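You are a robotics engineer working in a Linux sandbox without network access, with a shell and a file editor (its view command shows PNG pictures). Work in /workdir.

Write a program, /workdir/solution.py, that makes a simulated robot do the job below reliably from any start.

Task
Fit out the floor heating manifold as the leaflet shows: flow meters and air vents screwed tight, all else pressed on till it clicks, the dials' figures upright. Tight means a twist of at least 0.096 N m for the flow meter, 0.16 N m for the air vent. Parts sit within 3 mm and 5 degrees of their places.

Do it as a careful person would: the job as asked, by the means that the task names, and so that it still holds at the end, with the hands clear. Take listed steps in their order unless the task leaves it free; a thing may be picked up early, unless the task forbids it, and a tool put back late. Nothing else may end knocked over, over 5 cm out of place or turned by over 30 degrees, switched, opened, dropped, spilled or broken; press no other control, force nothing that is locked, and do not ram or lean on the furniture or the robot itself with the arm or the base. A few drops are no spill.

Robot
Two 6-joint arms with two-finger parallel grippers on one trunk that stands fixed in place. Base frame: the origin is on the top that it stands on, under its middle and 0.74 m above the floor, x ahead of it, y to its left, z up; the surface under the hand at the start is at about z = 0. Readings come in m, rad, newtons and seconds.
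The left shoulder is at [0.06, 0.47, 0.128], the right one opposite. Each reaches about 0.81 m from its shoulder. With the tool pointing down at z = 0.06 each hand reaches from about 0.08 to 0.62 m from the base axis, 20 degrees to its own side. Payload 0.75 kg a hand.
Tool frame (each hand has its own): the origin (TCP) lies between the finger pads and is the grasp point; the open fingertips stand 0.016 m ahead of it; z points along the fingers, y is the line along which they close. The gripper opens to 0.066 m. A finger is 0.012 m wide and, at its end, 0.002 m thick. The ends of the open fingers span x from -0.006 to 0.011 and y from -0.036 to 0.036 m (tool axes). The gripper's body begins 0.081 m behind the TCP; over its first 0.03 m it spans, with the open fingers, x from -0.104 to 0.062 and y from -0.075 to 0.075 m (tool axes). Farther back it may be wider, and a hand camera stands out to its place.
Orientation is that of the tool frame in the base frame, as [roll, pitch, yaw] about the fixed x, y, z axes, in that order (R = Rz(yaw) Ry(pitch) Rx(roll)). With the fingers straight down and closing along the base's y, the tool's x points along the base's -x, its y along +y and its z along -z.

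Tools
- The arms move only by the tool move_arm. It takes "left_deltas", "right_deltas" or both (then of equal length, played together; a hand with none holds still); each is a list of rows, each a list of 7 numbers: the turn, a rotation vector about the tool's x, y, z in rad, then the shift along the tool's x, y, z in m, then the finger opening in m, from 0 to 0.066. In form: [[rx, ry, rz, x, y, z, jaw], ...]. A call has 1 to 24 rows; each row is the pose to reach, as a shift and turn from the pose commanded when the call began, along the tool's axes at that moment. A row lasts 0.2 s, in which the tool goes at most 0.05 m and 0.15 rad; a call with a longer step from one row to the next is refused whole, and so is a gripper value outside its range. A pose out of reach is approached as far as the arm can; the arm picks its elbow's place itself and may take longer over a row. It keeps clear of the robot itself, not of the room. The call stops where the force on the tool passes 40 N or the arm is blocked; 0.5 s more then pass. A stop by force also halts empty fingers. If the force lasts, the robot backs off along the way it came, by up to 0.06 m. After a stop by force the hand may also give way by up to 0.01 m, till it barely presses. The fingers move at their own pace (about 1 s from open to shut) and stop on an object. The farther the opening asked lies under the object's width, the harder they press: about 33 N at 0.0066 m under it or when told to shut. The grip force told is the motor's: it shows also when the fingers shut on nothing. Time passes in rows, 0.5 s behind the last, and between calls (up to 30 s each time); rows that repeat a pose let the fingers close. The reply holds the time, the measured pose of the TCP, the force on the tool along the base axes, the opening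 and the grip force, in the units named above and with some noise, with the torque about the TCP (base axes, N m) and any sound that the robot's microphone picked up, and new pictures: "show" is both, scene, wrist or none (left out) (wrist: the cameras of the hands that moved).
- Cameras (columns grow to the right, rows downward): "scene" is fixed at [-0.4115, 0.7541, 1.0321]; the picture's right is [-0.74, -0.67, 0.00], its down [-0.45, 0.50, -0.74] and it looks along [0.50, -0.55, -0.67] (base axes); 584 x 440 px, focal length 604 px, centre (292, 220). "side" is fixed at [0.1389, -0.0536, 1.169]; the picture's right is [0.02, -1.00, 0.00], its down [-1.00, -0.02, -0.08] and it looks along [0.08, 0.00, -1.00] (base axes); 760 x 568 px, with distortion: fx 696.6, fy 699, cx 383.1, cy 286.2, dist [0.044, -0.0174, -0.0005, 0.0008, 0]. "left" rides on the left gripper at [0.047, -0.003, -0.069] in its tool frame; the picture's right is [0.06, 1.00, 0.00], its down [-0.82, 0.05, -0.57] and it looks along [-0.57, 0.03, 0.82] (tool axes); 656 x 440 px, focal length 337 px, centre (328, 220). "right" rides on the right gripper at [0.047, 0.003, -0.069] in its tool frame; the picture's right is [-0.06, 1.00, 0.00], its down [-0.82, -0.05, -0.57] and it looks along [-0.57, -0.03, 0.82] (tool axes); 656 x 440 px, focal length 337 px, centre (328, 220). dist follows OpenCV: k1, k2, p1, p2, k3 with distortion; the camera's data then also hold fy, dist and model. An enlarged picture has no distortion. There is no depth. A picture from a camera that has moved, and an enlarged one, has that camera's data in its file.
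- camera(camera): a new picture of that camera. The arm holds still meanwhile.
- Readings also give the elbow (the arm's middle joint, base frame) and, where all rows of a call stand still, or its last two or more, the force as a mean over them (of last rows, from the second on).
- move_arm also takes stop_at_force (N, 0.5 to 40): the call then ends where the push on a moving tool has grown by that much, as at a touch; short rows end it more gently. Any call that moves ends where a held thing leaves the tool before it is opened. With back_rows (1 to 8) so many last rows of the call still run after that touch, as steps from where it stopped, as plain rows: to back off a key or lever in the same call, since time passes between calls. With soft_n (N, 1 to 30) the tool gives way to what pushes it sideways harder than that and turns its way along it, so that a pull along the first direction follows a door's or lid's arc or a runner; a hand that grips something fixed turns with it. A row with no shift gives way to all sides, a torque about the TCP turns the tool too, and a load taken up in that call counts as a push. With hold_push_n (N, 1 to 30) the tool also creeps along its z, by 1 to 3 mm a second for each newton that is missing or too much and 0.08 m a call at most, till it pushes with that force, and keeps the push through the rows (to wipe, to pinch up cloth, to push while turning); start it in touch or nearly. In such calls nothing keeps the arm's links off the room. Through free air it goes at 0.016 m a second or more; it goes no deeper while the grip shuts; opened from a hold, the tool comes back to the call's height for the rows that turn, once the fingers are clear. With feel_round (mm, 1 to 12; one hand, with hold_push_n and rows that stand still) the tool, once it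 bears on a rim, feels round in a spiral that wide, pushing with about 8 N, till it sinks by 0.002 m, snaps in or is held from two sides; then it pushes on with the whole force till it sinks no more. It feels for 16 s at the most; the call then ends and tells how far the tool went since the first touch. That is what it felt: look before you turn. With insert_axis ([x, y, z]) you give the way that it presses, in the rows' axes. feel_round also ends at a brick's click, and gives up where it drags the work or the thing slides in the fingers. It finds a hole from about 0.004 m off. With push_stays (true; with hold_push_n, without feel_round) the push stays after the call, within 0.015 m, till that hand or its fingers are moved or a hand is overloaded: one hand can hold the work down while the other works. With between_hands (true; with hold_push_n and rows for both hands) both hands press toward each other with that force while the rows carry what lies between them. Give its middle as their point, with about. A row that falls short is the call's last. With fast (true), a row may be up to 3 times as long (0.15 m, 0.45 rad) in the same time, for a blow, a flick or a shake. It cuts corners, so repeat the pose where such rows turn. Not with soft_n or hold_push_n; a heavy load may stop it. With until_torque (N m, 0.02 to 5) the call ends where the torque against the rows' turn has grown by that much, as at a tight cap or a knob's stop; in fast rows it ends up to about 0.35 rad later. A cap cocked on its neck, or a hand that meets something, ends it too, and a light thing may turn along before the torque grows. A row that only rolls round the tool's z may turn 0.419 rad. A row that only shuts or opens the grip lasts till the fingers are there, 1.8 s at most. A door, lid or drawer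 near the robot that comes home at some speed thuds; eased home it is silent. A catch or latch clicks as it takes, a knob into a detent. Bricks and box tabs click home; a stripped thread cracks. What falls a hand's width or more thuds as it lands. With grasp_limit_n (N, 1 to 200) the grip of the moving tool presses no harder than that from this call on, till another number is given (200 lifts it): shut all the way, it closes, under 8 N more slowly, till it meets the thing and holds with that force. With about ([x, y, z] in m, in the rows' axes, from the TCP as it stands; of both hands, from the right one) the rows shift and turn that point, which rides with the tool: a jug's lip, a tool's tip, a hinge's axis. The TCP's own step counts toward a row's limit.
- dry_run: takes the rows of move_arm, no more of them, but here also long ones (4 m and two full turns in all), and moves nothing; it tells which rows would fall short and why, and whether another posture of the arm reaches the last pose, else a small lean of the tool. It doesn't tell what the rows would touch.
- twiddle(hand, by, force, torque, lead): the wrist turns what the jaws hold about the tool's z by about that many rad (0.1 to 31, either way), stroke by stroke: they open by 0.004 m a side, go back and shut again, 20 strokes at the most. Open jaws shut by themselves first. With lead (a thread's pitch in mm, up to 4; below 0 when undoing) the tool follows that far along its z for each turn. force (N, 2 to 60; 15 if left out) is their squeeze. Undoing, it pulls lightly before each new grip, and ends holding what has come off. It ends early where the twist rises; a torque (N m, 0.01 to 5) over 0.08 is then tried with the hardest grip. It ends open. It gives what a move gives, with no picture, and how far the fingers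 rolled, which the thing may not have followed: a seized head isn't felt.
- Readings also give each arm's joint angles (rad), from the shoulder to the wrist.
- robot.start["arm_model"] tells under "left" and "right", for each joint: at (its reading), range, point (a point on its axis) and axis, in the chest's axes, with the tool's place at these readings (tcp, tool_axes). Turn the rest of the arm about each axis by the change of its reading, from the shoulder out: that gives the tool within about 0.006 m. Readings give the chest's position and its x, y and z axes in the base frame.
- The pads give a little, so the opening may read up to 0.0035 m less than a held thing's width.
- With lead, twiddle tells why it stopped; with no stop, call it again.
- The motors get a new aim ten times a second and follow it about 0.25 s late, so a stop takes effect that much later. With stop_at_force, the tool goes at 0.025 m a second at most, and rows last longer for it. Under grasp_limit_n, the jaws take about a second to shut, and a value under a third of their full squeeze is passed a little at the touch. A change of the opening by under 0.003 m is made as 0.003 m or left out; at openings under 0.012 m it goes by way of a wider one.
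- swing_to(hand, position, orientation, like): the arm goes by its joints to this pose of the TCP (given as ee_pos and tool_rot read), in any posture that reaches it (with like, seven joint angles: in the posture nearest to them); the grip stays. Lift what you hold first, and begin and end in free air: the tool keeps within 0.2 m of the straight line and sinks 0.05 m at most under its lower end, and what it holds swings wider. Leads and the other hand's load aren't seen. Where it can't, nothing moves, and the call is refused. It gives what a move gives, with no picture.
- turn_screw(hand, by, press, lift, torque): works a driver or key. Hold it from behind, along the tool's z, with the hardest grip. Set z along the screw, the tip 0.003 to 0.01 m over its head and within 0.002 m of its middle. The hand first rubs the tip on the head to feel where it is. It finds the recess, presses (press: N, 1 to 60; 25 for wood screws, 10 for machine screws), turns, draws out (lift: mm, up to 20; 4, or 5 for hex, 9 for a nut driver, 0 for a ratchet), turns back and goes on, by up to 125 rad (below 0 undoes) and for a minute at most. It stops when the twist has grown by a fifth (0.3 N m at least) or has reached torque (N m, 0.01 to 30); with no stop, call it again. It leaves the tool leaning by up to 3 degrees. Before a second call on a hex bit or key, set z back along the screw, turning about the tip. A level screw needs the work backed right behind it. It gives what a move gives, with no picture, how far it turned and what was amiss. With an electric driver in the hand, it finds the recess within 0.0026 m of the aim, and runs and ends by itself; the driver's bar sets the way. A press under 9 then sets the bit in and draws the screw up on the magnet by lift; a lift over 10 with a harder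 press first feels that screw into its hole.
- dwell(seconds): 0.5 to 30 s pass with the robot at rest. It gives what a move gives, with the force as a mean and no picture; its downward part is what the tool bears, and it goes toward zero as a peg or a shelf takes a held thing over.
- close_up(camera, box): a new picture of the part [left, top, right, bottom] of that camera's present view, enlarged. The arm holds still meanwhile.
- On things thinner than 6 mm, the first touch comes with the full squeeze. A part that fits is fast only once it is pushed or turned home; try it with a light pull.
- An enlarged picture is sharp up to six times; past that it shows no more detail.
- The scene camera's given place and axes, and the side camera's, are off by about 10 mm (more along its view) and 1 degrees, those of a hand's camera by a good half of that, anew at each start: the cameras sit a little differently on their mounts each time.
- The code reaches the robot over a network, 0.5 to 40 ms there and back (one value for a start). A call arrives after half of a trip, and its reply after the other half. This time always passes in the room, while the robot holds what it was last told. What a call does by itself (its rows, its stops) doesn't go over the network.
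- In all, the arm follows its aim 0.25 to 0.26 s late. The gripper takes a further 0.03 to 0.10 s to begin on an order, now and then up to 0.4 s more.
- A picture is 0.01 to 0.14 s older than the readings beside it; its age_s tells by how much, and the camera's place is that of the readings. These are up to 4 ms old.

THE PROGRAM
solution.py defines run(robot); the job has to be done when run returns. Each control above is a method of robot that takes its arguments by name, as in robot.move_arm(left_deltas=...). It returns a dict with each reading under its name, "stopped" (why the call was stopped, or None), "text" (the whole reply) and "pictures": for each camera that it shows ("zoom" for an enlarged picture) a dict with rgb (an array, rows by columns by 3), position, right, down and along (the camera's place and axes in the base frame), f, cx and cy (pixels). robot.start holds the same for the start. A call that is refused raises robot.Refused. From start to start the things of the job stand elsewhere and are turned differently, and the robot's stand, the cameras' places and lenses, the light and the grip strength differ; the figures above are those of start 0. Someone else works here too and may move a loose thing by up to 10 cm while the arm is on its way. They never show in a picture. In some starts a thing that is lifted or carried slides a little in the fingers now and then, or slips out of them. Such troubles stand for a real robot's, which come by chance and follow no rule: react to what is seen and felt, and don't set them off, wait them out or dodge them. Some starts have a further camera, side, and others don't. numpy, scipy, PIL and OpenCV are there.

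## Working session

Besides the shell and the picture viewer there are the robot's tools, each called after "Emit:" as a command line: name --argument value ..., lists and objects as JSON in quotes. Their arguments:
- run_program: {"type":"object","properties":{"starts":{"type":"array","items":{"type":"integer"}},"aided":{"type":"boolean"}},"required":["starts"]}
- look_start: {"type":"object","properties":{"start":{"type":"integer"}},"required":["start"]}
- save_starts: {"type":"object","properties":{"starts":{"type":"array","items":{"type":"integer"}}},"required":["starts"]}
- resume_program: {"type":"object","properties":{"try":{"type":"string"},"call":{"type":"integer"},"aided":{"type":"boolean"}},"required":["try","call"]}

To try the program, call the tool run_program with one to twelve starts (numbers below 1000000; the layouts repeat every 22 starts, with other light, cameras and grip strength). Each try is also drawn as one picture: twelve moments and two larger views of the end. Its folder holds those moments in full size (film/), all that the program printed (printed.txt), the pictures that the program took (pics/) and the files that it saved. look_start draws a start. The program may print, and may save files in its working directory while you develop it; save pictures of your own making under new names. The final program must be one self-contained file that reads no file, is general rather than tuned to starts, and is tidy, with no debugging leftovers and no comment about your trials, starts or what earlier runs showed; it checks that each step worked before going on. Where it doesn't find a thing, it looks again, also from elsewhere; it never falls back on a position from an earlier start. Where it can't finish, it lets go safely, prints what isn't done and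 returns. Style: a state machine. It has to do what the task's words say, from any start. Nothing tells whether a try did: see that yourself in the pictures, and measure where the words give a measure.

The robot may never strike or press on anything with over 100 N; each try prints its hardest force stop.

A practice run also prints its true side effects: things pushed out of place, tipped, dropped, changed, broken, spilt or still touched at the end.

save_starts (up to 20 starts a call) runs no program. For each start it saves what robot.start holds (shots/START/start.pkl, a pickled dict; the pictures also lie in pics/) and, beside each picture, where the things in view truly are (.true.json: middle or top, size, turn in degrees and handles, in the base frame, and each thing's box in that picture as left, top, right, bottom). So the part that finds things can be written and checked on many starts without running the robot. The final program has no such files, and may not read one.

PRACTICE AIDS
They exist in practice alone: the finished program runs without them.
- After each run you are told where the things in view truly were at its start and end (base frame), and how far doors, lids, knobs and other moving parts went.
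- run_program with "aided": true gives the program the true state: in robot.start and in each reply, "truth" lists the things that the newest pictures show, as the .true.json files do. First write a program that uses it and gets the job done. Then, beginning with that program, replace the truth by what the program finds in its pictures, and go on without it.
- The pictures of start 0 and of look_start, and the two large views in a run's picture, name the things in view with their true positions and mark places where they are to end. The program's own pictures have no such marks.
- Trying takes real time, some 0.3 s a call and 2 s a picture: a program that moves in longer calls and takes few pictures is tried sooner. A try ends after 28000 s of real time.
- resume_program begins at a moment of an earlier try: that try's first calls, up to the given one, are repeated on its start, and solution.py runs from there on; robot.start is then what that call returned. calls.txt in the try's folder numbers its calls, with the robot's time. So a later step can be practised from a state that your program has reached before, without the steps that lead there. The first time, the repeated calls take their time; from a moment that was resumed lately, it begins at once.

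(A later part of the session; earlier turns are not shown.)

View /workdir/v/d.png

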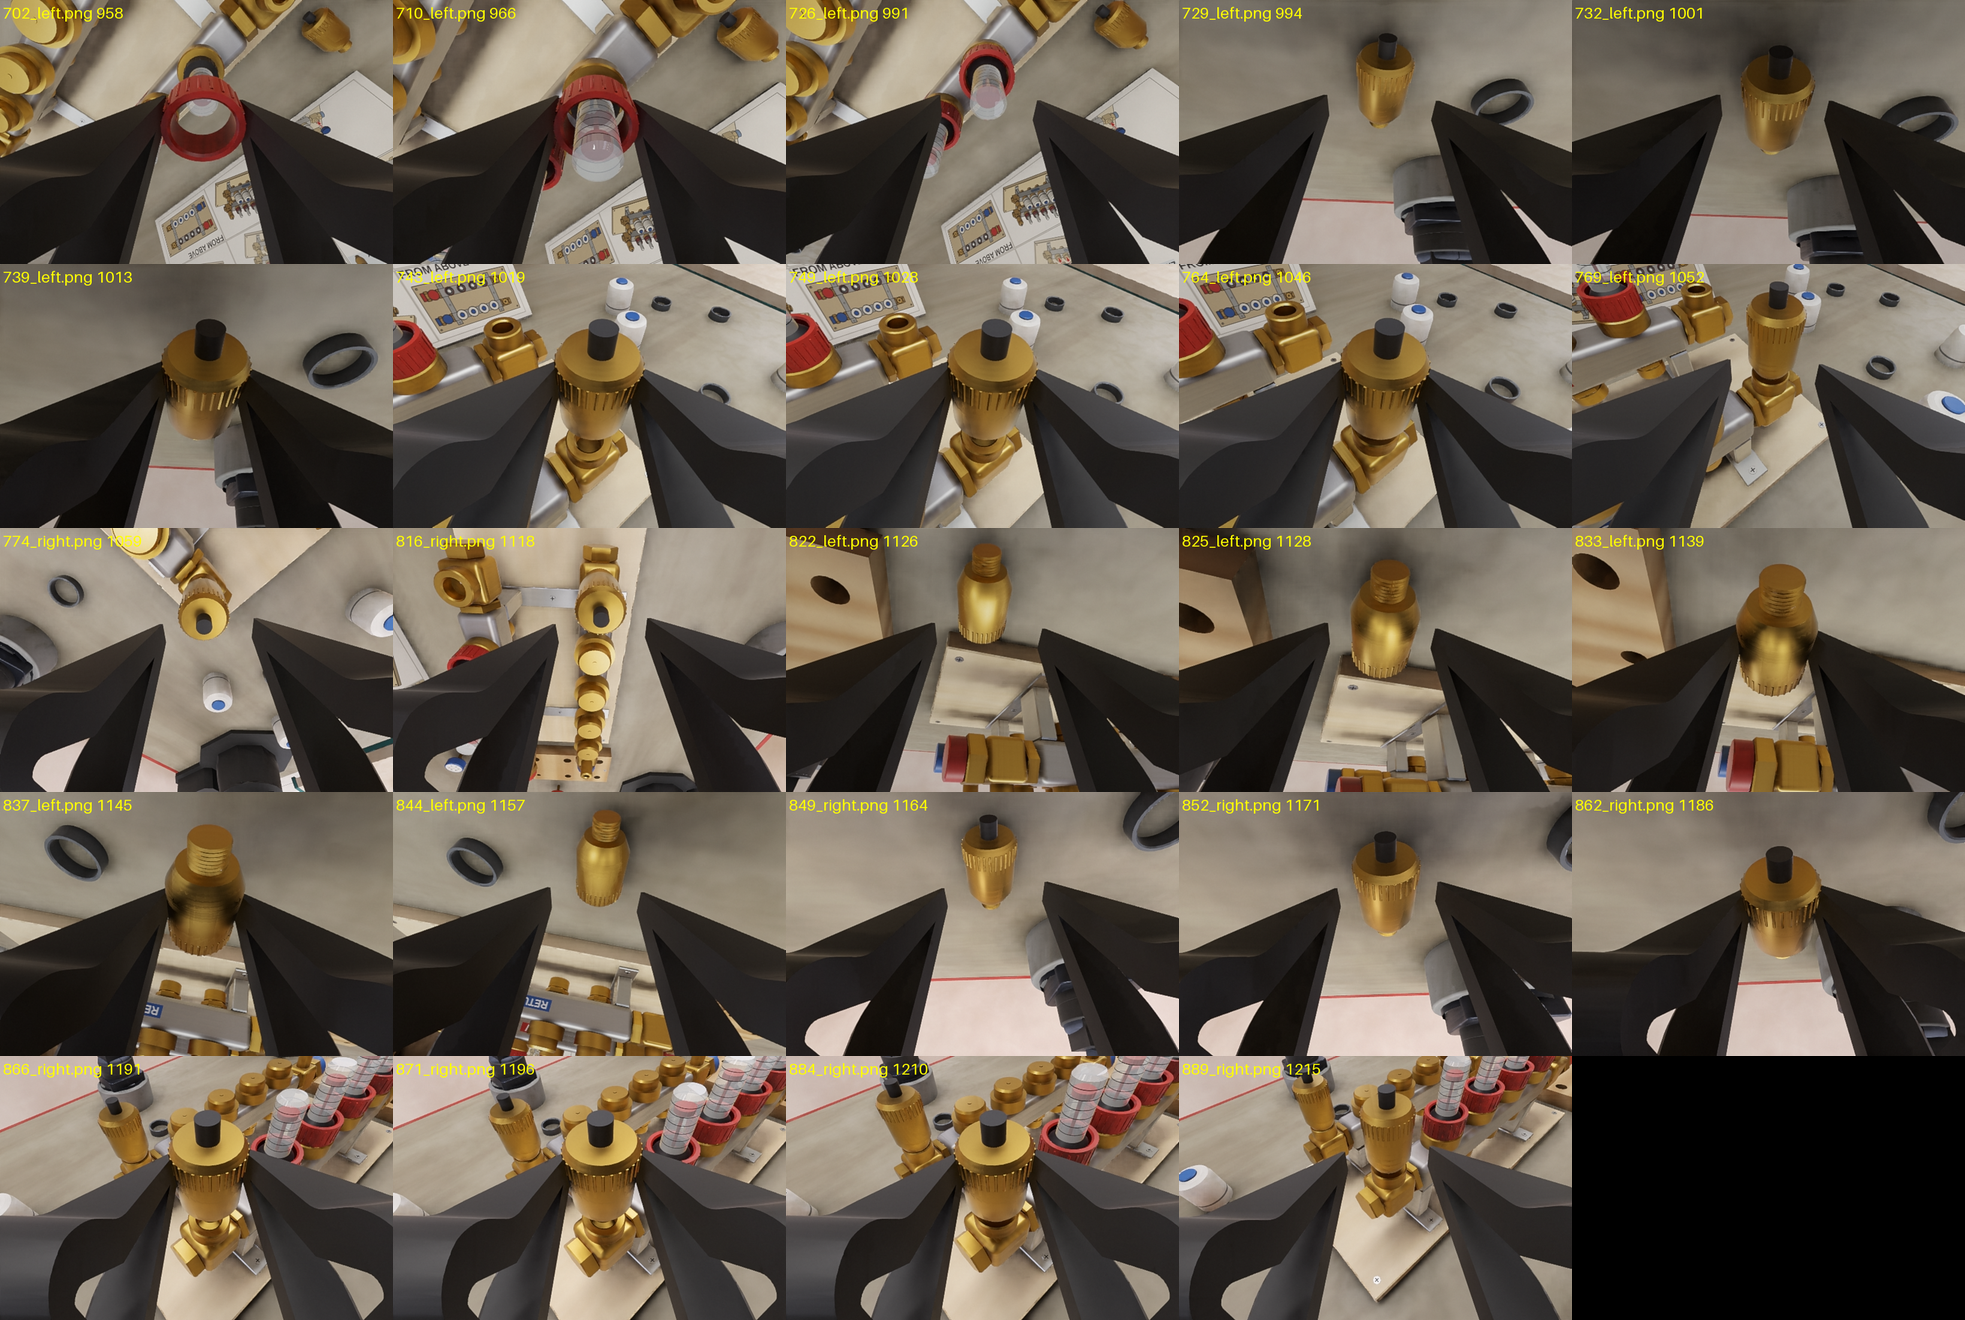

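```bash
cd /workdir && cmp solution.py runs/049_start1059/solution.py && cmp solution.py runs/048_start1036/solution.py && echo "same file in both batches"; cat runs/04[89]_start*/printed.txt | sed -E 's/.*(the held thing left the tool|not in the grip|met something|passed its limit|fitted out|Not done).*/\1/' | sort | uniq -c; grep -l "left the tool" runs/04[89]_start*/printed.txt | wc -l; grep -nE "^import|^from" solution.py; grep -nE "open\(|pickle|truth|\.load\(|imread" solution.py
```

```text
same file in both batches
     24 fitted out
      1 met something
      5 not in the grip
      1 passed its limit
     14 the held thing left the tool
8
7:import collections
8:import contextlib
9:import dataclasses
10:import enum
11:import functools
12:import itertools
13:import math
14:import re
15:from dataclasses import dataclass
17:import cv2
18:import numpy as np
19:from scipy.spatial.transform import Rotation
```

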